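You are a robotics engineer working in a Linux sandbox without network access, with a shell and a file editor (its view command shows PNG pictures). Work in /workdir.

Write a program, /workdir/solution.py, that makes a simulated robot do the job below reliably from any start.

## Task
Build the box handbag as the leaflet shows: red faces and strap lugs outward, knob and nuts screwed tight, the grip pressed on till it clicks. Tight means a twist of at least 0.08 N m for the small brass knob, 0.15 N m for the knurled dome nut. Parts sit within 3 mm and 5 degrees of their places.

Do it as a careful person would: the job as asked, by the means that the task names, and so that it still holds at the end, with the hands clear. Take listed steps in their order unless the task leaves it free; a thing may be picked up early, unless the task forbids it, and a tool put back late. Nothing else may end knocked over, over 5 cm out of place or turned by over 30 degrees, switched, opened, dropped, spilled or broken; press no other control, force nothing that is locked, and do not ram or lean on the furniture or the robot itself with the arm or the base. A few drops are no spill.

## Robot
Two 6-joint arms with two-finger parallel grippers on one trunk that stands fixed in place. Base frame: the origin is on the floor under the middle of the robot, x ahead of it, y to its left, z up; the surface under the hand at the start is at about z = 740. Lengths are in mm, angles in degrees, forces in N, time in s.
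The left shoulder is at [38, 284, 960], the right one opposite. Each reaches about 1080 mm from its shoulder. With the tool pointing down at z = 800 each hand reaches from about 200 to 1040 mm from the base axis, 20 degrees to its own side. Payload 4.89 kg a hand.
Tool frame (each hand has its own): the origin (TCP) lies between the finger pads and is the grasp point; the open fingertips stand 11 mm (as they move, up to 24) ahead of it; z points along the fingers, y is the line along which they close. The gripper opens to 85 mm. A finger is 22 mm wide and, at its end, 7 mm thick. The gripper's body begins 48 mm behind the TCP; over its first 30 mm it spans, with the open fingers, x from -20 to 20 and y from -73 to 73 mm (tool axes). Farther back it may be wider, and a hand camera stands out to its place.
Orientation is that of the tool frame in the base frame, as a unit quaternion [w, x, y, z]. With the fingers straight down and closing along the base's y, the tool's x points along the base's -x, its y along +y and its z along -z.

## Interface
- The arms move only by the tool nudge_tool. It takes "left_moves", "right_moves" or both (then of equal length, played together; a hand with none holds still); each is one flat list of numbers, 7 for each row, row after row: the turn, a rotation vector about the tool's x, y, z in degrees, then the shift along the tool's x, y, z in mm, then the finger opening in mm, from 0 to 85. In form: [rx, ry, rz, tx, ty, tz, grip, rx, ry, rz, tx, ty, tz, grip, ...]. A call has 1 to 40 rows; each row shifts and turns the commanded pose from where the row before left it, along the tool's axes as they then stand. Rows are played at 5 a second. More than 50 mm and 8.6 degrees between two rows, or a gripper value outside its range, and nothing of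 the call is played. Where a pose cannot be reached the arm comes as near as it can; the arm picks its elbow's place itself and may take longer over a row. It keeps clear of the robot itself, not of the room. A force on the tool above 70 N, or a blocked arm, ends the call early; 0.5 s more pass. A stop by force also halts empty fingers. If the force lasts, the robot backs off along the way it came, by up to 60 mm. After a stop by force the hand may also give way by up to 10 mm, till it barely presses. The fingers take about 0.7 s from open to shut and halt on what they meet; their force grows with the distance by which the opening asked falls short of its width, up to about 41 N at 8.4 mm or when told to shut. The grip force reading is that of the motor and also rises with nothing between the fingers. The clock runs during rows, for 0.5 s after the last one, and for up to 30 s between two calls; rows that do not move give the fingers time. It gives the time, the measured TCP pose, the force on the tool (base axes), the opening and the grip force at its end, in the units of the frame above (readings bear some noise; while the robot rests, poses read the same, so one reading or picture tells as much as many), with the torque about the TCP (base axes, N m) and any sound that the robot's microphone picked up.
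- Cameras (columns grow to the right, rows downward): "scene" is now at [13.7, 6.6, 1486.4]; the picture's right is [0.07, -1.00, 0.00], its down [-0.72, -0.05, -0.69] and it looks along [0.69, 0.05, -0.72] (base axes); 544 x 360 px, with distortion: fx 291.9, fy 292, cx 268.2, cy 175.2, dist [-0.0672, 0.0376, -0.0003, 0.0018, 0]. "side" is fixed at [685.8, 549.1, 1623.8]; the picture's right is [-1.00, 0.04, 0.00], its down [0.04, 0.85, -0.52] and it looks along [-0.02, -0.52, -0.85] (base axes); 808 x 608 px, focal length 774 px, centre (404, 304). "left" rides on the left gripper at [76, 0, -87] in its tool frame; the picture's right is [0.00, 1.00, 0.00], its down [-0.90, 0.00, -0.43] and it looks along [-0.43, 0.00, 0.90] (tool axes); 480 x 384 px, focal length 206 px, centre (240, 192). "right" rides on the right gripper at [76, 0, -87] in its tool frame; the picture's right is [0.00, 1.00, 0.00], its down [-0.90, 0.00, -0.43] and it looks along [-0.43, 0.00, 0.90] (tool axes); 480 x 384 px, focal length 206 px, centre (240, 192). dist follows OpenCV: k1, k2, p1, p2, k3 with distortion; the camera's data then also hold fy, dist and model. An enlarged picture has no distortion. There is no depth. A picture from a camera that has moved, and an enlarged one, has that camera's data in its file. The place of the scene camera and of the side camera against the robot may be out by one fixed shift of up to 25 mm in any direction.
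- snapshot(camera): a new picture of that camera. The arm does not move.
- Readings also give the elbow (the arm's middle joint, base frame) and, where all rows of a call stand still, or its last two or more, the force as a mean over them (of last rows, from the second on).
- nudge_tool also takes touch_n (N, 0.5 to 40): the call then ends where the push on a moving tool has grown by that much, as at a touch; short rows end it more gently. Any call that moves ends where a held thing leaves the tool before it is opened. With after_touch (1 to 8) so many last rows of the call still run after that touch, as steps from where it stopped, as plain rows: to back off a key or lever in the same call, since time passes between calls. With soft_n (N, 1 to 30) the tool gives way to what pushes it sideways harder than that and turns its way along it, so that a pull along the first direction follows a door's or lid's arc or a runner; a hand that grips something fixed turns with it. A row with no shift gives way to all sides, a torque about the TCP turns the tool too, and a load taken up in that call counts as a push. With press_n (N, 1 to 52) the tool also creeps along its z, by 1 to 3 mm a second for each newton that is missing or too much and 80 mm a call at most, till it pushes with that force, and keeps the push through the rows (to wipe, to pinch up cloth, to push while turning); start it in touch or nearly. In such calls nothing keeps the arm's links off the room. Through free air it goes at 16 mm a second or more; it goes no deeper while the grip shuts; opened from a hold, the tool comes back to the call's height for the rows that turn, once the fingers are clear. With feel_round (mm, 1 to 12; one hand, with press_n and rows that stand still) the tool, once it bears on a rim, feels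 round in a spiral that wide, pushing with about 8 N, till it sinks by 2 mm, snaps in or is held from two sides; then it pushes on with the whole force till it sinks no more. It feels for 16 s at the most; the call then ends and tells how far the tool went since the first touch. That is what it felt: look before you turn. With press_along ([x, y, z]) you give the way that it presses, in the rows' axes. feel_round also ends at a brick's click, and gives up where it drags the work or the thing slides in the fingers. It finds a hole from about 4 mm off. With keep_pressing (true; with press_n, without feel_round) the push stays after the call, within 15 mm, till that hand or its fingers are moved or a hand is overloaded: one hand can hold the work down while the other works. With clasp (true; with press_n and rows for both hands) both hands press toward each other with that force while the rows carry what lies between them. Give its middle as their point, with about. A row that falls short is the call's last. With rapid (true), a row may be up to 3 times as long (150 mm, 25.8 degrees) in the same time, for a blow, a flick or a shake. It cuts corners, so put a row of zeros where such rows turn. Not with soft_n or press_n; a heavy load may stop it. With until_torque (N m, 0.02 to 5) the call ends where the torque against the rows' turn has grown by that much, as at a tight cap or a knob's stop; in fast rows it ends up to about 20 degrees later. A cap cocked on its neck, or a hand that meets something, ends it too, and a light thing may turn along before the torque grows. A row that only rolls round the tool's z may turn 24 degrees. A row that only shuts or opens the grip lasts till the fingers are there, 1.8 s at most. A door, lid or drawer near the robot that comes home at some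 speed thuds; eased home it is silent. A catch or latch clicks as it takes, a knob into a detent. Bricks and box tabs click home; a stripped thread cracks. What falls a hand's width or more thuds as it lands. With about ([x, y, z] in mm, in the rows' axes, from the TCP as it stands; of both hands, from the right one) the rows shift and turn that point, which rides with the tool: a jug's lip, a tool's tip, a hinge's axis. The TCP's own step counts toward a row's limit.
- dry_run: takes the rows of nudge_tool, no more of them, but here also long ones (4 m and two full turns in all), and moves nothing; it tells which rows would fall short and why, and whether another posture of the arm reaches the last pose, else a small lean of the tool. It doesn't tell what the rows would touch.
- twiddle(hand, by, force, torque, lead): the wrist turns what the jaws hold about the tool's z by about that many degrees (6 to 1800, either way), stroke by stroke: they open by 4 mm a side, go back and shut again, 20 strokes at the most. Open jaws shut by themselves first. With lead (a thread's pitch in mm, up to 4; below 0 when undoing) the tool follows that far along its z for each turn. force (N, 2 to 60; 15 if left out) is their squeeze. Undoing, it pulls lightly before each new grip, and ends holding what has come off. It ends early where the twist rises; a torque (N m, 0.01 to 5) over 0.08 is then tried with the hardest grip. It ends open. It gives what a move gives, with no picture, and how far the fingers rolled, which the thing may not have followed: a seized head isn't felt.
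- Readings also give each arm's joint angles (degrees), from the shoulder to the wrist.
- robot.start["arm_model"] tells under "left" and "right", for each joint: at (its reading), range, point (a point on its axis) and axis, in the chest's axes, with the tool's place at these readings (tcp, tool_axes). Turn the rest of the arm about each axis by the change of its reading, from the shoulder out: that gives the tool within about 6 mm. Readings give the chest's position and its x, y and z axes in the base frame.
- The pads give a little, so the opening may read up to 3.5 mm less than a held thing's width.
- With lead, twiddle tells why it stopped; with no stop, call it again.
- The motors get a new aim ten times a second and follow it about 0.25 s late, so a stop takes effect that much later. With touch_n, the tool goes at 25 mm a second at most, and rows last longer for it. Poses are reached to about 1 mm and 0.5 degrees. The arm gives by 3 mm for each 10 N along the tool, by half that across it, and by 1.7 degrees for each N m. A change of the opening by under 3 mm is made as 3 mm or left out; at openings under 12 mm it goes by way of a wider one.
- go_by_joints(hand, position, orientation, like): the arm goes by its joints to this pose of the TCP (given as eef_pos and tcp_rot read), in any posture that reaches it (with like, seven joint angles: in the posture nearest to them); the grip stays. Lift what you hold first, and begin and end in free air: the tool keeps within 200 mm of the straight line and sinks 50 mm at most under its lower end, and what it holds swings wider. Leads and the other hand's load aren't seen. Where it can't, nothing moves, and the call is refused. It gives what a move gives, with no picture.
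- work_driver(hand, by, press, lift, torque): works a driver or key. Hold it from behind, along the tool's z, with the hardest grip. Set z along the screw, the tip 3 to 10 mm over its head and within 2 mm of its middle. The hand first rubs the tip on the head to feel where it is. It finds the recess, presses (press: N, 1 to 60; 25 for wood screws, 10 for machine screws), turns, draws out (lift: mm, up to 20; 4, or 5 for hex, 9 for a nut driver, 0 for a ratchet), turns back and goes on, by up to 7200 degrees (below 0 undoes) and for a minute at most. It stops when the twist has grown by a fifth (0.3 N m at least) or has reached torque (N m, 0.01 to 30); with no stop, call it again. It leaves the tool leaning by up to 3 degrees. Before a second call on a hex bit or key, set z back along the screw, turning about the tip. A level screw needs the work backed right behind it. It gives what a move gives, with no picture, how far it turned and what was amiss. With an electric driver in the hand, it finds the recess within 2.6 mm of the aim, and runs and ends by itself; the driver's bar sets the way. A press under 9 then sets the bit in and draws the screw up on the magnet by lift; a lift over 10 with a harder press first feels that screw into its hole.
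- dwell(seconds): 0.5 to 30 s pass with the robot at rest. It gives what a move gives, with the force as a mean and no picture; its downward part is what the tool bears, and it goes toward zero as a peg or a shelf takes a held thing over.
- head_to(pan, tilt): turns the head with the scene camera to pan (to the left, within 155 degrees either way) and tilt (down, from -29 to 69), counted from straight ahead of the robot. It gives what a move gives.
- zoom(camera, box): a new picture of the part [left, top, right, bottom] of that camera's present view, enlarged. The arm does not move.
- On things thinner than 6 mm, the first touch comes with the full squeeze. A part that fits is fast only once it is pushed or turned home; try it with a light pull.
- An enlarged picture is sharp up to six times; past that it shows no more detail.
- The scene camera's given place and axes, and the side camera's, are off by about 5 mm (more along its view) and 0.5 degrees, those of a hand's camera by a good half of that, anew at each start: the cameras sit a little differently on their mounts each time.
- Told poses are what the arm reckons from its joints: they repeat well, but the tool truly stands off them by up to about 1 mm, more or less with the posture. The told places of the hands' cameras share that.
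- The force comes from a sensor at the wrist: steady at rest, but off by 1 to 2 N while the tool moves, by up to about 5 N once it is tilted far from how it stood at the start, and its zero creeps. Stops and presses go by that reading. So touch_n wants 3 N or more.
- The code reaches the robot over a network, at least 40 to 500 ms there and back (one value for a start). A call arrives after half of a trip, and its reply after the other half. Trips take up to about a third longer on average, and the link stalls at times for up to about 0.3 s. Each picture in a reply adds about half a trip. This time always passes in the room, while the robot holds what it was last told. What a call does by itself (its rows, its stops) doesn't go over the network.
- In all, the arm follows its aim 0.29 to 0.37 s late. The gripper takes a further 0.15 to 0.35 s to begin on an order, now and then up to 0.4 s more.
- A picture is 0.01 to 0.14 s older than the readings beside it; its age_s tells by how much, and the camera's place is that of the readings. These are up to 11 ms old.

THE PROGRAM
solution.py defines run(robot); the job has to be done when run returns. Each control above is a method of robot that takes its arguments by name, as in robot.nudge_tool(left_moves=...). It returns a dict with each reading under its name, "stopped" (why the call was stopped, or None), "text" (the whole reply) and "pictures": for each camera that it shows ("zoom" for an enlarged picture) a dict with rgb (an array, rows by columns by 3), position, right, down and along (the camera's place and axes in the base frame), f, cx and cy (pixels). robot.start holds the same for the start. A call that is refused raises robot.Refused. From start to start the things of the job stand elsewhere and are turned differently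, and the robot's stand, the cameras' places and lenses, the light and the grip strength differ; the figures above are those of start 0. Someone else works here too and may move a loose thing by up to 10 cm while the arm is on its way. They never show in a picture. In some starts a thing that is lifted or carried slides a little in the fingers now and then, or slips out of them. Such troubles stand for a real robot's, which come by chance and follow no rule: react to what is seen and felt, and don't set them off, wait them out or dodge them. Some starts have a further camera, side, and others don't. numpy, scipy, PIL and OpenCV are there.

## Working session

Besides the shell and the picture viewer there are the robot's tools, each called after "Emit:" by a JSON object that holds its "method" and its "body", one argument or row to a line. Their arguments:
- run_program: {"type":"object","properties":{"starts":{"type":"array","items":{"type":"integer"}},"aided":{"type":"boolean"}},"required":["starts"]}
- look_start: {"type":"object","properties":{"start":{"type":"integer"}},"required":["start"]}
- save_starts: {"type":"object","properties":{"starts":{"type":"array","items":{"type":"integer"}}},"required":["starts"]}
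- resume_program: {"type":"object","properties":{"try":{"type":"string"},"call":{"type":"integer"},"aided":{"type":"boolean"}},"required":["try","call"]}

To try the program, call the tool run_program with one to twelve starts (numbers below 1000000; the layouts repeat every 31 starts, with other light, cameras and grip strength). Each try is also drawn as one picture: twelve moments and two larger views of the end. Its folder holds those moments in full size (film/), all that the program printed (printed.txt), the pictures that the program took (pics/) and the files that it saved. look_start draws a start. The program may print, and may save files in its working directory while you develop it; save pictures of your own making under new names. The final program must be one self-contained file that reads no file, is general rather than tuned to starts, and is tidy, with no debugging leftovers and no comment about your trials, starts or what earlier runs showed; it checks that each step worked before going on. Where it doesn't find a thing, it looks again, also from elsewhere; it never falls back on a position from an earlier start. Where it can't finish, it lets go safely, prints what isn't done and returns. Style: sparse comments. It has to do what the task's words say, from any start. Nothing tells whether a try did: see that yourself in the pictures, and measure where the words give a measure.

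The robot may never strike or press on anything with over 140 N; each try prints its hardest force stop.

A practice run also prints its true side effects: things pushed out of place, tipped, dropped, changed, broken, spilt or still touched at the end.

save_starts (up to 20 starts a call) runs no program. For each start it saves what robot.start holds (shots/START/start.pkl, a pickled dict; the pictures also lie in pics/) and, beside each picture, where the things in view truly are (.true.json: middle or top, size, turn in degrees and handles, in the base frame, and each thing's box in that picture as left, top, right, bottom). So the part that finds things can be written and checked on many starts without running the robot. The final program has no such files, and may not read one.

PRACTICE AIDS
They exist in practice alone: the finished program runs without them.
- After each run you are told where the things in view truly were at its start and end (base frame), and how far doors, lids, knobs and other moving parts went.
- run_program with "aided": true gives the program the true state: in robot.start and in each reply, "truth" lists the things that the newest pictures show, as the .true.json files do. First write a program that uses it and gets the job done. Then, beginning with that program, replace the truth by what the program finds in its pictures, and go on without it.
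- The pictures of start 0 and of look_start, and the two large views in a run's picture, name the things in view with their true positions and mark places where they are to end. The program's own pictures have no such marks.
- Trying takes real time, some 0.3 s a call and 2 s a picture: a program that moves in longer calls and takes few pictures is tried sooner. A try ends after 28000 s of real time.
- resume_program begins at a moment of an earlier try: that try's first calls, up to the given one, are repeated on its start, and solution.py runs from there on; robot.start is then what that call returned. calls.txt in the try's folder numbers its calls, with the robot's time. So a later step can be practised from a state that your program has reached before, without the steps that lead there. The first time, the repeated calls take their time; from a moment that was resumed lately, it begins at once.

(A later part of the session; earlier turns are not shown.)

Emit:
{"method": "run_program", "body": {
  "starts": [52,33,41,44,37,39,46],
  "aided": true
}}

```text
start 52: the program ran to its end; ended at 1885 s after 725 calls; force stops 0; side effects: none; picture: runs/029_start52/film.png
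truly, at the start (base frame, mm): walnut bag end middle [423.0, 212.0, 790.0], turned -91.0 degrees; walnut bag end middle [496.0, 215.0, 790.0], turned -60.0 degrees; badge leather panel middle [595.0, 200.0, 787.0], turned -90.0 degrees; cream divider middle [645.0, 200.0, 783.0], turned -90.0 degrees; pocket leather panel middle [697.0, 200.0, 787.0], turned 90.0 degrees; walnut bag rim middle [701.0, -276.0, 758.0], turned 93.0 degrees; leather bag top middle [587.0, -362.0, 758.0], turned 84.0 degrees; strap lug middle [500.0, 31.0, 759.0], turned 90.0 degrees; black collar middle [735.0, 75.0, 754.0], turned 69.0 degrees; strap lug middle [500.0, -131.0, 759.0], turned -90.0 degrees; black collar middle [638.0, -189.0, 754.0], turned -91.0 degrees; brass bag handle middle [444.0, -264.0, 779.0], turned 73.0 degrees; small brass knob middle [549.0, 46.0, 757.0], turned 140.0 degrees; black leather grip middle [448.0, 42.0, 757.0], turned -130.0 degrees; knurled dome nut middle [439.0, 122.0, 758.0], turned 124.0 degrees; knurled dome nut middle [418.0, -127.0, 758.0], turned -129.0 degrees
truly, at the end (base frame, mm): walnut bag end middle [621.0, -137.0, 806.0], turned -89.0 degrees; walnut bag end middle [618.0, 39.0, 806.0], turned 91.0 degrees; badge leather panel middle [598.0, -49.0, 808.0], turned -89.0 degrees; cream divider middle [620.0, -49.0, 804.0], turned -89.0 degrees; pocket leather panel middle [642.0, -48.0, 808.0], turned 91.0 degrees; walnut bag rim middle [620.0, -49.0, 851.0], turned 91.0 degrees; leather bag top middle [620.0, -49.0, 858.0], turned -88.0 degrees; strap lug middle [619.0, 49.0, 857.0], turned 91.0 degrees; black collar middle [619.0, 38.0, 864.0], turned 162.0 degrees; strap lug middle [622.0, -147.0, 857.0], turned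 -89.0 degrees; black collar middle [621.0, -138.0, 864.0], turned -47.0 degrees; brass bag handle middle [620.0, -50.0, 899.0], turned 91.0 degrees; small brass knob middle [620.0, -49.0, 868.0], turned 97.0 degrees; black leather grip middle [620.0, -50.0, 927.0], turned 91.0 degrees; knurled dome nut middle [619.0, 39.0, 882.0], turned -53.0 degrees; knurled dome nut middle [621.0, -137.0, 882.0], turned -170.0 degrees
[725] The handbag is built.

start 33: the program ran to its end; ended at 2038 s after 908 calls; force stops 0; side effects: none; picture: runs/029_start33/film.png
truly, at the start (base frame, mm): walnut bag end middle [416.0, 168.0, 790.0], turned 28.0 degrees; walnut bag end middle [731.0, 78.0, 790.0], turned -44.0 degrees; badge leather panel middle [595.0, 250.0, 787.0], turned -90.0 degrees; cream divider middle [645.0, 250.0, 783.0], turned -90.0 degrees; pocket leather panel middle [697.0, 250.0, 787.0], turned 90.0 degrees; walnut bag rim middle [709.0, -98.0, 758.0], turned -95.0 degrees; leather bag top middle [600.0, -250.0, 758.0], turned -90.0 degrees; strap lug middle [500.0, 81.0, 759.0], turned 90.0 degrees; black collar middle [565.0, 182.0, 754.0], turned -156.0 degrees; strap lug middle [500.0, -81.0, 759.0], turned -90.0 degrees; black collar middle [564.0, -146.0, 754.0], turned -54.0 degrees; brass bag handle middle [525.0, -260.0, 779.0], turned -90.0 degrees; small brass knob middle [517.0, 8.0, 757.0], turned -133.0 degrees; black leather grip middle [449.0, 28.0, 757.0], turned 144.0 degrees; knurled dome nut middle [739.0, 327.0, 758.0], turned 53.0 degrees; knurled dome nut middle [711.0, -310.0, 758.0], turned -8.0 degrees
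truly, at the end (base frame, mm): walnut bag end middle [621.0, -87.0, 806.0], turned -90.0 degrees; walnut bag end middle [620.0, 89.0, 806.0], turned 91.0 degrees; badge leather panel middle [599.0, 1.0, 808.0], turned -90.0 degrees; cream divider middle [620.0, 1.0, 804.0], turned -90.0 degrees; pocket leather panel middle [642.0, 2.0, 808.0], turned 90.0 degrees; walnut bag rim middle [621.0, 1.0, 851.0], turned -90.0 degrees; leather bag top middle [621.0, 2.0, 858.0], turned 90.0 degrees; strap lug middle [620.0, 100.0, 857.0], turned 90.0 degrees; black collar middle [620.0, 89.0, 864.0], turned 51.0 degrees; strap lug middle [621.0, -97.0, 857.0], turned -90.0 degrees; black collar middle [620.0, -87.0, 864.0], turned -57.0 degrees; brass bag handle middle [620.0, 1.0, 899.0], turned -90.0 degrees; small brass knob middle [621.0, 2.0, 868.0], turned 152.0 degrees; black leather grip middle [620.0, 1.0, 927.0], turned 90.0 degrees; knurled dome nut middle [620.0, 89.0, 882.0], turned -22.0 degrees; knurled dome nut middle [620.0, -87.0, 882.0], turned 0.0 degrees
[296] the top slipped (practice)
[622] the nut slipped (practice)
[908] The handbag is built.

start 41: the program ran to its end; ended at 1380 s after 775 calls; force stops 0; side effects: none; picture: runs/029_start41/film.png
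truly, at the start (base frame, mm): walnut bag end middle [601.0, 133.0, 790.0], turned 94.0 degrees; walnut bag end middle [458.0, 203.0, 790.0], turned -90.0 degrees; badge leather panel middle [595.0, 250.0, 787.0], turned -90.0 degrees; cream divider middle [645.0, 250.0, 783.0], turned -90.0 degrees; pocket leather panel middle [697.0, 250.0, 787.0], turned 90.0 degrees; walnut bag rim middle [682.0, -329.0, 761.0], turned 79.0 degrees; leather bag top middle [600.0, -250.0, 758.0], turned -90.0 degrees; strap lug middle [500.0, 81.0, 759.0], turned 90.0 degrees; black collar middle [426.0, -94.0, 754.0], turned 168.0 degrees; strap lug middle [500.0, -81.0, 759.0], turned -90.0 degrees; black collar middle [686.0, 89.0, 754.0], turned 92.0 degrees; brass bag handle middle [474.0, -269.0, 779.0], turned -36.0 degrees; small brass knob middle [547.0, 68.0, 757.0], turned 152.0 degrees; black leather grip middle [491.0, -3.0, 757.0], turned 120.0 degrees; knurled dome nut middle [545.0, 274.0, 758.0], turned -8.0 degrees; knurled dome nut middle [397.0, 19.0, 749.0], turned 96.0 degrees
truly, at the end (base frame, mm): walnut bag end middle [621.0, 89.0, 806.0], turned 90.0 degrees; walnut bag end middle [619.0, -87.0, 806.0], turned -91.0 degrees; badge leather panel middle [599.0, 1.0, 808.0], turned -90.0 degrees; cream divider middle [620.0, 1.0, 804.0], turned -90.0 degrees; pocket leather panel middle [642.0, 1.0, 808.0], turned 90.0 degrees; walnut bag rim middle [620.0, 2.0, 851.0], turned 90.0 degrees; leather bag top middle [620.0, 2.0, 858.0], turned 91.0 degrees; strap lug middle [579.0, 99.0, 751.0], turned 90.0 degrees; black collar middle [426.0, -94.0, 754.0], turned 168.0 degrees; strap lug middle [621.0, 100.0, 857.0], turned 90.0 degrees; black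 collar middle [686.0, 89.0, 754.0], turned 92.0 degrees; brass bag handle middle [474.0, -269.0, 779.0], turned -36.0 degrees; small brass knob middle [620.0, 2.0, 868.0], turned 16.0 degrees; black leather grip middle [491.0, -3.0, 757.0], turned 120.0 degrees; knurled dome nut middle [545.0, 274.0, 758.0], turned -8.0 degrees; knurled dome nut middle [397.0, 19.0, 749.0], turned 96.0 degrees
[229] the rim slipped (practice)
[276] the fingers missed the rim
[366] the knob was not found
[482] the lug slipped (practice)
[546] found no way to take the lug
[585] found no way to take the lug
[623] found no way to take the lug
[661] found no way to take the lug
[699] found no way to take the lug
[737] found no way to take the lug
[775] found no way to take the lug
775 RuntimeError('debug cap')

start 44: the program ran to its end; ended at 2714 s after 1135 calls; force stops 0; side effects: none; picture: runs/029_start44/film.png
truly, at the start (base frame, mm): walnut bag end middle [683.0, 287.0, 790.0], turned -92.0 degrees; walnut bag end middle [887.0, 73.0, 790.0], turned -110.0 degrees; badge leather panel middle [745.0, 300.0, 787.0], turned -90.0 degrees; cream divider middle [795.0, 300.0, 783.0], turned -90.0 degrees; pocket leather panel middle [847.0, 300.0, 787.0], turned 90.0 degrees; walnut bag rim middle [840.0, -200.0, 761.0], turned -90.0 degrees; leather bag top middle [750.0, -200.0, 758.0], turned -90.0 degrees; strap lug middle [650.0, 131.0, 759.0], turned 90.0 degrees; black collar middle [642.0, -113.0, 754.0], turned -45.0 degrees; strap lug middle [650.0, -31.0, 759.0], turned -90.0 degrees; black collar middle [554.0, 176.0, 750.0], turned 102.0 degrees; brass bag handle middle [628.0, -249.0, 779.0], turned 103.0 degrees; small brass knob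 middle [703.0, -37.0, 757.0], turned -154.0 degrees; black leather grip middle [602.0, 120.0, 757.0], turned -67.0 degrees; knurled dome nut middle [920.0, 203.0, 750.0], turned -89.0 degrees; knurled dome nut middle [582.0, -59.0, 758.0], turned -7.0 degrees
truly, at the end (base frame, mm): walnut bag end middle [769.0, -38.0, 806.0], turned -90.0 degrees; walnut bag end middle [770.0, 138.0, 806.0], turned 91.0 degrees; badge leather panel middle [748.0, 50.0, 808.0], turned -90.0 degrees; cream divider middle [770.0, 51.0, 804.0], turned 90.0 degrees; pocket leather panel middle [792.0, 51.0, 808.0], turned 90.0 degrees; walnut bag rim middle [769.0, 50.0, 851.0], turned -91.0 degrees; leather bag top middle [770.0, 51.0, 858.0], turned 89.0 degrees; strap lug middle [771.0, 149.0, 857.0], turned 89.0 degrees; black collar middle [769.0, -38.0, 864.0], turned -108.0 degrees; strap lug middle [768.0, -48.0, 857.0], turned -93.0 degrees; black collar middle [771.0, 138.0, 864.0], turned 18.0 degrees; brass bag handle middle [770.0, 50.0, 899.0], turned -91.0 degrees; small brass knob middle [770.0, 51.0, 868.0], turned -29.0 degrees; black leather grip middle [770.0, 50.0, 927.0], turned -90.0 degrees; knurled dome nut middle [771.0, 138.0, 882.0], turned -77.0 degrees; knurled dome nut middle [769.0, -38.0, 882.0], turned -24.0 degrees
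[188] the badge does not sit in its place
[328] the knob slipped (practice)
[392] the knob is not where it was
[549] the knob does not sit in its place
[766] the handle slipped (practice)
[855] no free way for the left hand
[855] no free way for the left hand
[1135] The handbag is built.

start 37: the program ran to its end; ended at 1561 s after 681 calls; force stops 0; side effects: none; picture: runs/029_start37/film.png
truly, at the start (base frame, mm): walnut bag end middle [733.0, 181.0, 790.0], turned 164.0 degrees; walnut bag end middle [413.0, 3.0, 790.0], turned -76.0 degrees; badge leather panel middle [595.0, 150.0, 787.0], turned -90.0 degrees; cream divider middle [645.0, 150.0, 783.0], turned -90.0 degrees; pocket leather panel middle [697.0, 150.0, 787.0], turned 90.0 degrees; walnut bag rim middle [728.0, -406.0, 755.0], turned 45.0 degrees; leather bag top middle [600.0, -350.0, 758.0], turned -90.0 degrees; strap lug middle [500.0, -19.0, 759.0], turned 90.0 degrees; black collar middle [411.0, -114.0, 754.0], turned 7.0 degrees; strap lug middle [500.0, -181.0, 759.0], turned -90.0 degrees; black collar middle [685.0, -2.0, 754.0], turned -101.0 degrees; brass bag handle middle [468.0, -342.0, 779.0], turned 57.0 degrees; small brass knob middle [506.0, -119.0, 757.0], turned -139.0 degrees; black leather grip middle [470.0, -100.0, 757.0], turned -90.0 degrees; knurled dome nut middle [630.0, 37.0, 758.0], turned -146.0 degrees; knurled dome nut middle [446.0, -182.0, 758.0], turned 62.0 degrees
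truly, at the end (base frame, mm): walnut bag end middle [621.0, -189.0, 806.0], turned -91.0 degrees; walnut bag end middle [621.0, -13.0, 806.0], turned 90.0 degrees; badge leather panel middle [599.0, -101.0, 808.0], turned -90.0 degrees; cream divider middle [621.0, -101.0, 804.0], turned -90.0 degrees; pocket leather panel middle [643.0, -102.0, 808.0], turned 90.0 degrees; walnut bag rim middle [620.0, -101.0, 851.0], turned 90.0 degrees; leather bag top middle [620.0, -102.0, 858.0], turned -89.0 degrees; strap lug middle [620.0, -3.0, 857.0], turned 90.0 degrees; black collar middle [620.0, -189.0, 864.0], turned 95.0 degrees; strap lug middle [620.0, -199.0, 857.0], turned -90.0 degrees; black collar middle [620.0, -13.0, 864.0], turned 106.0 degrees; brass bag handle middle [620.0, -101.0, 899.0], turned 90.0 degrees; small brass knob middle [620.0, -102.0, 868.0], turned 155.0 degrees; black leather grip middle [620.0, -101.0, 927.0], turned 90.0 degrees; knurled dome nut middle [620.0, -13.0, 882.0], turned 41.0 degrees; knurled dome nut middle [620.0, -189.0, 882.0], turned 69.0 degrees
[681] The handbag is built.

start 39: the program ran to its end; ended at 1628 s after 653 calls; force stops 0; side effects: none; picture: runs/029_start39/film.png
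truly, at the start (base frame, mm): walnut bag end middle [617.0, 246.0, 790.0], turned 163.0 degrees; walnut bag end middle [808.0, 34.0, 790.0], turned 78.0 degrees; badge leather panel middle [695.0, 300.0, 787.0], turned -90.0 degrees; cream divider middle [745.0, 300.0, 783.0], turned -90.0 degrees; pocket leather panel middle [797.0, 300.0, 787.0], turned 90.0 degrees; walnut bag rim middle [846.0, -235.0, 752.0], turned 112.0 degrees; leather bag top middle [700.0, -200.0, 758.0], turned -90.0 degrees; strap lug middle [600.0, 131.0, 759.0], turned 90.0 degrees; black collar middle [680.0, 409.0, 754.0], turned -155.0 degrees; strap lug middle [600.0, -31.0, 759.0], turned -90.0 degrees; black collar middle [529.0, -188.0, 754.0], turned 143.0 degrees; brass bag handle middle [625.0, -210.0, 779.0], turned -90.0 degrees; small brass knob middle [660.0, 129.0, 757.0], turned -95.0 degrees; black leather grip middle [570.0, 50.0, 757.0], turned -90.0 degrees; knurled dome nut middle [514.0, 11.0, 758.0], turned 104.0 degrees; knurled dome nut middle [529.0, -66.0, 758.0], turned -133.0 degrees
truly, at the end (base frame, mm): walnut bag end middle [718.0, -39.0, 806.0], turned -92.0 degrees; walnut bag end middle [721.0, 137.0, 806.0], turned 89.0 degrees; badge leather panel middle [698.0, 49.0, 808.0], turned -91.0 degrees; cream divider middle [720.0, 49.0, 804.0], turned -91.0 degrees; pocket leather panel middle [741.0, 47.0, 808.0], turned 89.0 degrees; walnut bag rim middle [720.0, 49.0, 851.0], turned 90.0 degrees; leather bag top middle [719.0, 48.0, 858.0], turned 90.0 degrees; strap lug middle [720.0, 148.0, 857.0], turned 90.0 degrees; black collar middle [720.0, 137.0, 864.0], turned 100.0 degrees; strap lug middle [719.0, -49.0, 857.0], turned -91.0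 degrees; black collar middle [719.0, -39.0, 864.0], turned 83.0 degrees; brass bag handle middle [720.0, 50.0, 899.0], turned 89.0 degrees; small brass knob middle [719.0, 48.0, 868.0], turned 131.0 degrees; black leather grip middle [720.0, 50.0, 927.0], turned 90.0 degrees; knurled dome nut middle [721.0, 137.0, 882.0], turned 22.0 degrees; knurled dome nut middle [719.0, -39.0, 882.0], turned -114.0 degrees
[653] The handbag is built.

start 46: the program ran to its end; ended at 1759 s after 735 calls; force stops 0; side effects: none; picture: runs/029_start46/film.png
truly, at the start (base frame, mm): walnut bag end middle [367.0, 120.0, 790.0], turned -65.0 degrees; walnut bag end middle [375.0, 273.0, 790.0], turned -27.0 degrees; badge leather panel middle [545.0, 250.0, 787.0], turned -90.0 degrees; cream divider middle [595.0, 250.0, 783.0], turned -90.0 degrees; pocket leather panel middle [647.0, 250.0, 787.0], turned 90.0 degrees; walnut bag rim middle [701.0, -128.0, 751.0], turned 92.0 degrees; leather bag top middle [552.0, -269.0, 758.0], turned -106.0 degrees; strap lug middle [450.0, 81.0, 759.0], turned 90.0 degrees; black collar middle [686.0, 210.0, 754.0], turned 179.0 degrees; strap lug middle [450.0, -81.0, 759.0], turned -90.0 degrees; black collar middle [338.0, -183.0, 745.0], turned -158.0 degrees; brass bag handle middle [475.0, -260.0, 779.0], turned -90.0 degrees; small brass knob middle [408.0, -76.0, 757.0], turned -71.0 degrees; black leather grip middle [493.0, 67.0, 757.0], turned -101.0 degrees; knurled dome nut middle [628.0, -72.0, 758.0], turned -167.0 degrees; knurled dome nut middle [644.0, 81.0, 758.0], turned 103.0 degrees
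truly, at the end (base frame, mm): walnut bag end middle [571.0, 87.0, 806.0], turned 90.0 degrees; walnut bag end middle [571.0, -90.0, 806.0], turned -91.0 degrees; badge leather panel middle [549.0, -2.0, 808.0], turned -90.0 degrees; cream divider middle [571.0, -1.0, 804.0], turned -90.0 degrees; pocket leather panel middle [593.0, -2.0, 808.0], turned 90.0 degrees; walnut bag rim middle [571.0, -2.0, 851.0], turned -90.0 degrees; leather bag top middle [571.0, -2.0, 858.0], turned -90.0 degrees; strap lug middle [570.0, 97.0, 857.0], turned 90.0 degrees; black collar middle [570.0, 87.0, 864.0], turned 26.0 degrees; strap lug middle [570.0, -100.0, 857.0], turned -90.0 degrees; black collar middle [570.0, -89.0, 864.0], turned -165.0 degrees; brass bag handle middle [570.0, -1.0, 899.0], turned -90.0 degrees; small brass knob middle [571.0, -2.0, 868.0], turned -149.0 degrees; black leather grip middle [570.0, -1.0, 927.0], turned -90.0 degrees; knurled dome nut middle [570.0, -89.0, 882.0], turned -149.0 degrees; knurled dome nut middle [570.0, 87.0, 882.0], turned 34.0 degrees
[735] The handbag is built.
```

```bash
cd /workdir; for s in 41 44; do echo == $s; dev/brief.sh 029_start$s 330; done; echo == 52; dev/brief.sh 029_start52 200 | sed -n '8,18p'
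```

```text
== 41
[81 99] STOCK FIT9 432s missing [] badge[598,250,787]t1 divider[646,250,783]t0 pocket[697,250,787]t2 handle[473,-268,779]t0 rim[681,-328,761]t0 top[599,-250,758]t0 end[458,203,790]t0 end[601,134,790]t0 grip[491,-2,757]t0 lug[500,82,759]t0 lug[500,-80,759]t0 nut[397,20,750]t0 nut[545,275,759]t0 knob[547,69,757]t0 collar[686,90,75
[81 99] end: takeL i:T h0.78(0.4,0.1,0.3,-0.1,-0.2) mountL h0.74(0.8,0.1,0.3,0,-0.2) v105.5 v116.3 v-0.3 s:T
[111 182] end: takeL i:T h0.82(1.2,-0.1,-0.7,-0.9,0.1) mountL h0.83(1.2,0,-0.7,-0.7,0.1) v105.0 v-0.2 s:T
[139 239] divider: takeL i:T h0.82(-0.1,0.1,0.2,0,-0.1) mountL h0.74(-0.1,0.1,0.2,0,-0.1) v-0.1 s:T
[165 283] badge: takeL i:T h0.79(0.8,-0.2,0.5,0,-0.3) mountL h0.8(0.7,0.2,0.5,0,-0.3) v-0.1 s:T
[191 326] pocket: takeL i:T h0.75(-1.1,0.3,0.6,0,0.1) mountL h0.82(-0.8,0.4,0.6,0,0.1) v-0.1 s:T
[217 368] rim: takeR i:T h0.87(0.4,0.1,0.1,0.2,0.2)
[228 394] !! practice drop rim
[229 396] !! the rim slipped (practice)
[229 396] survey:
[268 432] STOCK FIT108 9s missing [] handle[473,-268,779]t0 top[600,-250,758]t0 grip[491,-2,757]t0 lug[499,82,759]t0 lug[499,-80,759]t0 nut[396,20,750]t0 nut[546,275,759]t0 knob[547,69,757]t0 collar[686,90,754]t0 collar[425,-93,754]t0 rim[543,5,764]t13
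[268 432] rim: takeL i:T
[276 458] !! the fingers missed the rim
[276 458] survey:
[314 492] STOCK FIT112 25s missing ['knob'] handle[473,-268,779]t0 top[600,-250,758]t0 grip[491,-2,757]t0 lug[499,82,759]t0 lug[499,-80,759]t0 nut[396,20,750]t0 nut[546,275,759]t0 collar[686,89,754]t0 collar[425,-93,754]t0 rim[543,4,764]t13
[314 492] rim: takeL i:T h0.85(-0.2,0,0.2,0.3,0.1) mountL h0.66(-0.3,0.9,1.3,2.8,0.7) v33.0 v-1.6 s:T
[342 565] top: takeR i:T h0.9(-0.1,0,0,0,-0.1) mountR h0.9(0,0.1,0,0,-0.1) v-0.9 s:T
[366 613] knob:
[366 613] !! the knob was not found
[366 613] survey:
[405 651] STOCK FIT144 5s missing [] handle[473,-268,779]t0 grip[491,-2,757]t0 lug[499,82,759]t0 lug[500,-80,759]t0 nut[396,20,750]t0 nut[545,275,759]t0 collar[686,90,754]t0 collar[425,-93,754]t0 knob[547,69,757]t0
[405 651] knob: takeL i:T h0.64(0.1,0.2,0.1,0,-0.1) put_downL
[419 688] knob: takeR i:T h0.76(0,0.2,0.2,0,0) mountR h0.65(0,0.2,0.2,0,0) v3.7 t1.0 t0.3 s:T
[469 907] lug: takeL i:T h0.81(0.8,0.1,0.9,0,0.2)
[481 932] !! practice drop lug
[482 934] !! the lug slipped (practice)
[482 934] survey:
[520 967] STOCK FIT193 9s missing [] handle[473,-268,779]t0 grip[491,-2,757]t0 lug[499,-80,759]t0 nut[396,20,750]t0 nut[546,275,759]t0 collar[686,89,754]t0 collar[425,-93,754]t0 lug[579,100,751]t0
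[520 967] lug: takeR i:T h0.82(-0.1,-0.1,-0.2,0,-0.1) mountR h0.86(-0.1,0.1,-0.2,0,-0.1) v-0.1 s:T y0.1
[546 1023] lug: SHOVE RESCUE
[546 1023] !! found no way to take the lug
[546 1023] survey:
[585 1085] STOCK FIT212 2s missing [] handle[473,-268,779]t0 grip[491,-2,757]t0 nut[397,20,750]t0 nut[546,275,759]t0 collar[686,90,754]t0 collar[425,-93,754]t0 lug[579,100,751]t0
[585 1085] lug: SHOVE RESCUE
[585 1085] !! found no way to take the lug
[585 1085] survey:
[623 1146] STOCK FIT213 1s missing [] handle[473,-268,779]t0 grip[491,-2,757]t0 nut[396,20,750]t0 nut[545,275,759]t0 collar[686,90,754]t0 collar[425,-93,754]t0 lug[579,100,751]t0
[623 1146] lug: SHOVE RESCUE
[623 1146] !! found no way to take the lug
[623 1146] survey:
[661 1197] STOCK FIT214 2s missing [] handle[473,-268,779]t0 grip[491,-2,757]t0 nut[397,20,750]t0 nut[545,275,759]t0 collar[686,90,754]t0 collar[425,-93,754]t0 lug[580,100,751]t0
[661 1197] lug: SHOVE RESCUE
[661 1197] !! found no way to take the lug
[661 1197] survey:
[699 1258] STOCK FIT215 2s missing [] handle[473,-268,779]t0 grip[491,-2,757]t0 nut[397,20,750]t0 nut[546,275,759]t0 collar[686,90,754]t0 collar[425,-93,754]t0 lug[579,100,751]t0
[699 1258] lug: SHOVE RESCUE
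[699 1258] !! found no way to take the lug
[699 1258] survey:
[737 1318] STOCK FIT216 2s missing [] handle[473,-268,779]t0 grip[491,-2,757]t0 nut[396,20,750]t0 nut[545,275,759]t0 collar[686,90,754]t0 collar[425,-93,754]t0 lug[579,100,751]t0
[737 1318] lug: SHOVE RESCUE
[737 1318] !! found no way to take the lug
[737 1318] survey:
[775 1379] STOCK FIT217 2s missing [] handle[473,-268,779]t0 grip[491,-2,757]t0 nut[396,20,750]t0 nut[546,275,759]t0 collar[686,90,754]t0 collar[425,-93,754]t0 lug[579,100,751]t0
[775 1379] lug: SHOVE RESCUE
[775 1379] !! found no way to take the lug
  File "solution.py", line 2132, in build
  File "solution.py", line 2292, in advance
  File "solution.py", line 2228, in g
  File "solution.py", line 2101, in advance
  File "solution.py", line 2306, in run
  File "solution.py", line 2144, in run
  File "solution.py", line 2136, in build
  File "solution.py", line 2181, in print
    if len(SAID) > 24 or SAID.count(SAID[-1]) > 6 and 'slipped' not in SAID[-1] or SPY.clock > 4500: raise RuntimeError('debug cap')
RuntimeError: debug cap
== 44
[78 112] STOCK FIT9 437s missing [] badge[746,300,787]t0 divider[795,301,783]t0 pocket[846,301,787]t2 handle[628,-249,779]t0 rim[840,-200,761]t0 top[750,-200,758]t0 end[683,287,790]t0 end[887,74,790]t0 grip[602,120,757]t0 lug[650,132,759]t0 lug[650,-31,759]t0 nut[582,-58,759]t0 nut[916,203,753]t42 knob[703,-37,757]t0 collar[556,
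[78 112] end: takeL i:T h0.83(0,-0.2,0.9,-0.4,0.4) mountL h0.84(0.1,-0.1,0.9,-0.3,0.4) v105.7 v116.7 v105.8 v105.4 v0.1 s:T
[110 220] end: takeL i:T h0.82(-0.1,-0.2,0.6,-0.4,0.1) mountL h0.82(-0.2,-0.1,0.6,-0.3,0.1) v-0.2 s:T
[136 270] divider: takeL i:T h0.91(-0.8,0,0.2,0,-0.1) mountL h0.82(-1.4,0,0.2,0,-0.1) v0.1 s:T
[162 323] badge: takeL i:T h0.82(0.7,-0.1,-0.4,0,0.2) mountL h0.88(0.9,0,-0.4,0,0.2) v0.2 s:F[([748,53,808],-90,0)]
[188 371] !! the badge does not sit in its place
[188 371] survey:
[226 414] STOCK FIT82 5s missing [] badge[748,53,808]t1 pocket[847,300,787]t1 handle[628,-249,779]t0 rim[841,-200,761]t0 top[750,-201,758]t0 grip[602,120,757]t0 lug[650,132,759]t0 lug[650,-31,759]t0 nut[582,-58,759]t0 nut[916,203,752]t46 knob[703,-37,757]t0 collar[555,177,751]t34 collar[642,-113,754]t0
[226 414] badge:
[226 414] pocket: takeL i:T h0.83(-0.1,0.2,-0.3,0,-0.1) mountL h0.84(-1.3,0.2,-0.3,0,-0.1) v0.1 s:T
[252 471] rim: takeR i:T h0.8(0.3,0.3,0.1,0.4,0) mountR h0.69(0.9,-0.6,0.1,-0.9,0) v0.5 s:T
[279 525] top: takeR i:T h0.8(0.1,0,-0.2,0,0.2) mountR h0.77(0.6,0.1,-0.2,0,0.2) v0.6 s:T
[302 571] knob: takeR i:T h0.85(-0.2,0,-0.4,0,-0.1) put_downR
[316 607] knob: takeL i:T h0.74(0.6,-0.1,-0.4,0,0.3)
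[327 637] !! practice drop knob
[328 639] !! the knob slipped (practice)
[328 639] survey:
[366 680] STOCK FIT162 23s missing ['knob'] handle[628,-249,779]t0 grip[602,120,757]t0 lug[650,132,759]t0 lug[650,-31,759]t0 nut[582,-58,759]t0 nut[917,203,752]t45 collar[555,177,751]t36 collar[642,-113,754]t0
[387 737] STOCK FIT163 17s missing [] handle[628,-249,779]t0 grip[602,120,757]t0 lug[650,132,759]t0 lug[650,-31,759]t0 nut[582,-58,759]t0 nut[915,204,754]t53 collar[555,177,751]t39 collar[642,-112,754]t0 knob[645,71,757]t0
[387 737] knob: takeL
[392 771] !! the knob is not where it was
[392 771] survey:
[430 812] STOCK FIT177 28s missing ['knob'] handle[628,-249,779]t0 grip[602,120,757]t0 lug[650,132,759]t0 lug[650,-31,759]t0 nut[582,-59,759]t0 nut[916,203,752]t47 collar[555,177,752]t45 collar[642,-113,754]t0
[451 874] STOCK FIT178 43s missing ['knob'] handle[628,-249,779]t0 grip[602,120,757]t0 lug[650,132,759]t0 lug[650,-31,759]t0 nut[581,-58,759]t0 nut[916,203,753]t48 collar[553,177,749]t50 collar[642,-113,754]t0
[483 961] STOCK FIT179 35s missing [] handle[628,-249,779]t0 grip[602,121,757]t0 lug[650,132,759]t0 lug[650,-31,759]t0 nut[581,-58,759]t0 nut[916,203,753]t55 collar[553,177,749]t50 collar[642,-113,754]t0 knob[644,71,757]t0
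[483 961] knob: takeL i:T h0.6(-0.7,0,0.5,0,0.1) mountL h0.63(-0.6,0,0.5,0,0.1) v5.8 t0.0 v5.7 t0.0 v5.9 t0.1 v5.8 t0.0 v5.6 t0.0 v5.9 t0.1 h0.61(-0.8,0.1,0.5,0,0.1) v5.8 t0.0 v5.7 t0.0 v5.6 t-0.3 v5.5 t0.0 t0.0 s:F[([779,85,868],104,0)]
[549 1156] !! the knob does not sit in its place
[549 1156] survey:
[587 1199] STOCK FIT210 16s missing [] handle[628,-249,779]t0 grip[602,120,757]t0 lug[650,132,759]t0 lug[650,-31,759]t0 nut[582,-58,759]t0 nut[916,203,752]t57 collar[553,176,749]t52 collar[642,-113,754]t0 knob[779,85,869]t0
[587 1199] knob: takeL i:T h0.72(1.2,0.1,-0.1,0,-0.1) mountL h0.65(1.2,0.1,-0.1,0,-0.1) v4.9 t0.8 t0.3 s:T
[636 1446] lug: takeL i:T h0.81(0.9,0,0,0,0.1) mountL h0.79(1.0,0,0,0,0.1) v14.7 v-0.2 s:T y0.3
[664 1498] lug: takeR i:T h0.76(-0.5,0.1,0.5,0,0) mountR h0.75(-0.5,0.2,0.5,0,0) v15.5 v15.4 v-0.4 s:T y0.3 y-0.0
[698 1566] collar: takeL i:F[([642,-113,754],-45,0),([553,176,749],102,45)]
[703 1580] collar: takeL i:T h0.81(-0.1,0.1,0.2,0,0) mountL h0.86(0,0.1,0.2,0,0) v0.1 s:T y0.7 y0.5
[728 1622] collar: takeR i:T h0.78(-0.9,0,-0.1,0,-0.1) mountR h0.83(-0.9,0,-0.1,0,-0.1) v-0.1 s:T y0.4 y0.1
[755 1675] handle: takeR i:T h0.76(0,0.1,0.5,0,-0.3)
[765 1700] !! practice drop handle
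[766 1702] !! the handle slipped (practice)
[766 1702] survey:
[805 1747] STOCK FIT325 12s missing [] grip[602,120,757]t0 nut[582,-58,759]t0 nut[916,203,751]t59 handle[710,48,779]t0
[805 1747] handle: RESCUE takeL i:T h0.31(1.2,-0.1,0.2,0,-2.0) put_downL
[819 1805] handle: takeL i:T h0.73(1.5,-0.1,0.1,0,0.1) mountL h0.74(1.4,0.1,0.1,0,0.1) v0.9 s:T y0.5 y-0.0
[842 1850] nut: takeL i:F[([920,203,750],-89,121),([582,-59,758],-7,0)]
[846 1859] nut: takeL i:T h0.7(-0.3,0.2,0.4,0,0.2) put_downL
[855 1880] !! no free way for the left hand put_downL
[855 1880] !! no free way for the left hand
[858 1889] survey:
[897 1936] STOCK FIT363 0s missing [] grip[602,120,757]t0 nut[582,-59,759]t0 nut[920,205,750]t123
[897 1936] nut: takeL i:T h0.73(-0.2,0.1,-0.4,0,-0.1) put_downL
[911 1977] nut: takeL i:T h0.71(0.5,0,0,0,-0.2) put_downL
[925 2011] nut: takeL i:F[([641,201,758],135,0),([582,-59,758],-7,0)]
[929 2018] nut: takeL i:T h0.79(0.4,0.1,0.6,0,-0.1) mountL h0.79(0.4,0.1,0.6,0,-0.1) v5.6 t1.0 t0.4 s:T y1.0 y-1.7
[1017 2330] nut: takeR i:T h0.75(-0.5,0,0,0,0.1) mountR h0.75(-0.5,0,0,0,0.1) v5.9 t0.6 t0.1 s:T y0.2 y-2.5 y-2.5 STRAIGHTEN
[1108 2656] grip: takeL i:T h0.85(-1.0,0,0.4,0,-0.3) mountL h0.83(-1.5,0,0.4,0,-0.3) v2.1 s:T y0.5 y-2.0
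[1135 2714] !! The handbag is built.
== 52
[248 500] top: takeR i:T h0.83(-0.2,0,0.3,0,-0.2) mountR h0.83(0.1,0,0.3,0,-0.2) v-0.5 s:T
[271 549] !! practice swap
[271 549] knob: takeL MISTAKEN i:F[([549,46,757],140,0)]
[276 563] knob: takeR MISTAKEN i:F[([549,46,757],140,0)]
[281 575] knob: takeL i:T h0.73(0.6,0.1,0,0,-0.1) mountL h0.65(0.6,0.1,0,0,-0.1) v3.5 t0.4 t0.3 s:T
[331 803] lug: takeL i:T h0.8(-0.9,0,0,0,-0.2) mountL h0.8(-0.8,0,0,0,-0.2) v14.5 v15.0 v25.9 v-0.6 s:T y0.2
[365 870] lug: takeR i:T h0.77(-1.5,0,0.9,0,0.2) mountR h0.74(-1.5,0,0.9,0,0.2) v15.3 v15.0 v26.1 v-0.6 s:T y-0.1 y-0.2
[399 941] collar: takeL i:T h0.83(-1.2,0.1,-0.1,0,0) mountL h0.86(-1.2,0.1,-0.1,0,0) v20.7 v22.7 v20.4 v21.2 v21.3 v22.5 h0.86(-1.2,0.1,-0.1,0,0) v21.4 v21.6 v22.5 v22.5 v-0.1 s:T y0.2 y0.4
[456 1052] collar: takeR i:T h0.78(-0.8,0,0.1,0,0) put_downR
[471 1095] collar: takeR i:T h0.8(-0.1,0,-0.4,0,0.2) mountR h0.82(-0.1,0,-0.4,0,0.2) v0.0 s:T y-0.4 y-0.2
[496 1139] handle: takeR i:T h0.72(-0.2,0.1,0,0,-0.2) mountR h0.69(0.1,-0.1,0,0,-0.2) v-0.2 s:T y0.2 y-0.2
```

```bash
cd /workdir; ls; ls dev dev/src; wc -l dev/src/*.py; cat dev/mock.py
```

```text
__pycache__
dev
pics
runs
shots
solution.py
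start0
tools_ls.py
dev:
ba.py
brief.sh
build.py
cal0.py
cal1.py
cal2.py
colours.pkl
dbg.py
det.py
drop.py
e1.py
e2.py
ed.py
fing.py
fing2.py
fix0.pkl
fix1.pkl
fix2.pkl
kn.py
lib0.py
loc.py
loc2.py
m1.py
m2.py
mock.py
mont.py
off.py
opt.py
opt2.py
ortho.py
prof.py
reg.py
rp.py
sets.py
show.py
singles.py
src
src_021
src_022
src_023
src_024
src_025
src_028
src_old1
src_prewrap
sv.py
t_cal.py
t_cal2.py
why.py
x.py
zs.py
zt.pkl
zt.py

dev/src:
10_geometry.py
20_shapes.py
30_vision.py
40_finding.py
50_arm.py
60_planning.py
70_job.py
   244 dev/src/10_geometry.py
   201 dev/src/20_shapes.py
   154 dev/src/30_vision.py
   296 dev/src/40_finding.py
   200 dev/src/50_arm.py
   366 dev/src/60_planning.py
   689 dev/src/70_job.py
  2150 total
exec(open('/workdir/dev/off.py').read())
class Mock:
    """kinematic stand-in; pictures are grey"""
    class Refused(Exception): pass
    def __init__(s, run):
        s.start=pickle.load(open(rundir(run)+'/start.pkl','rb')); s.say=lambda k:''; s.job=None; s.width={'left':85,'right':85}; s.held=None
    def reply(s,text=''):
        out={'stopped':None,'text':text}
        for a in s.job.arms:
            T=s.T[a.name]; q=Rotation.from_matrix(T[:3,:3]).as_quat(); j=a.solve(T,a.joints); j=a.joints if j is None else j
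            J=np.zeros(7); J[a.moving]=j
            out.update({a.name+'_tcp_rot':[q[3],*q[:3]],a.name+'_eef_pos':T[:3,3],a.name+'_joint angles':J,a.name+'_width':s.width[a.name],a.name+'_wrist_force':[0,0,0],a.name+'_wrist_torque':[0,0,0]})
        return out
    def nudge_tool(s,**k):
        for h in ('left','right'):
            if h+'_moves' in k:
                R=np.array(k[h+'_moves']).reshape(-1,7)
                for r in R:
                    lim=24 if np.abs(r[[0,1,3,4,5]]).max()<1e-6 else 8.6
                    if np.linalg.norm(r[:3])>lim or np.linalg.norm(r[3:6])>50: raise s.Refused('row %s'%r)
                    s.T[h]=s.T[h]@frame(r[3:6],r[:3])
                s.width[h]=max(R[-1,6],s.held or 0)
                print('nudge',h,len(R),{a:b for a,b in k.items() if 'moves' not in a},six(s.T[h]),R[-1,6])
        return s.reply(s.say(k))
    def twiddle(s,**k):
        s.T[k['hand']]=s.T[k['hand']]@frame(turn=(0.3,0.2,k['by']%170)); print('twiddle',k); return s.reply(s.say(k))
    def zoom(s,camera,box):
        if camera=='scene': P=s.job.head.lens['pose']
        else: a=[a for a in s.job.arms if a.name==camera][0]; P=s.T[camera]@a.mount
        return {'pictures':{'zoom':dict(rgb=np.random.randint(100,110,(384,480,3),np.uint8),position=P[:3,3],right=P[:3,0],down=P[:3,1],along=P[:3,2],f=300,cx=240,cy=192)}}
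def resume(run,call):
    S=pickle.load(open(rundir(run)+'/states.pkl','rb'))[call]; r=Mock(run); job=r.job=Job(r); r.T={a.name:a.pose.copy() for a in job.arms}
    job.set_board(S['board']); job.base,job.leaflet=[Body(k,S[k]) for k in('base','leaflet')]; job.loose=[Body(*b) for b in S['loose']]
    for s,(pose,at) in zip(job.seats,S['built']): s.pose,s.body=pose,None if at is None else Body(s.kind,at)
    return r,job
```

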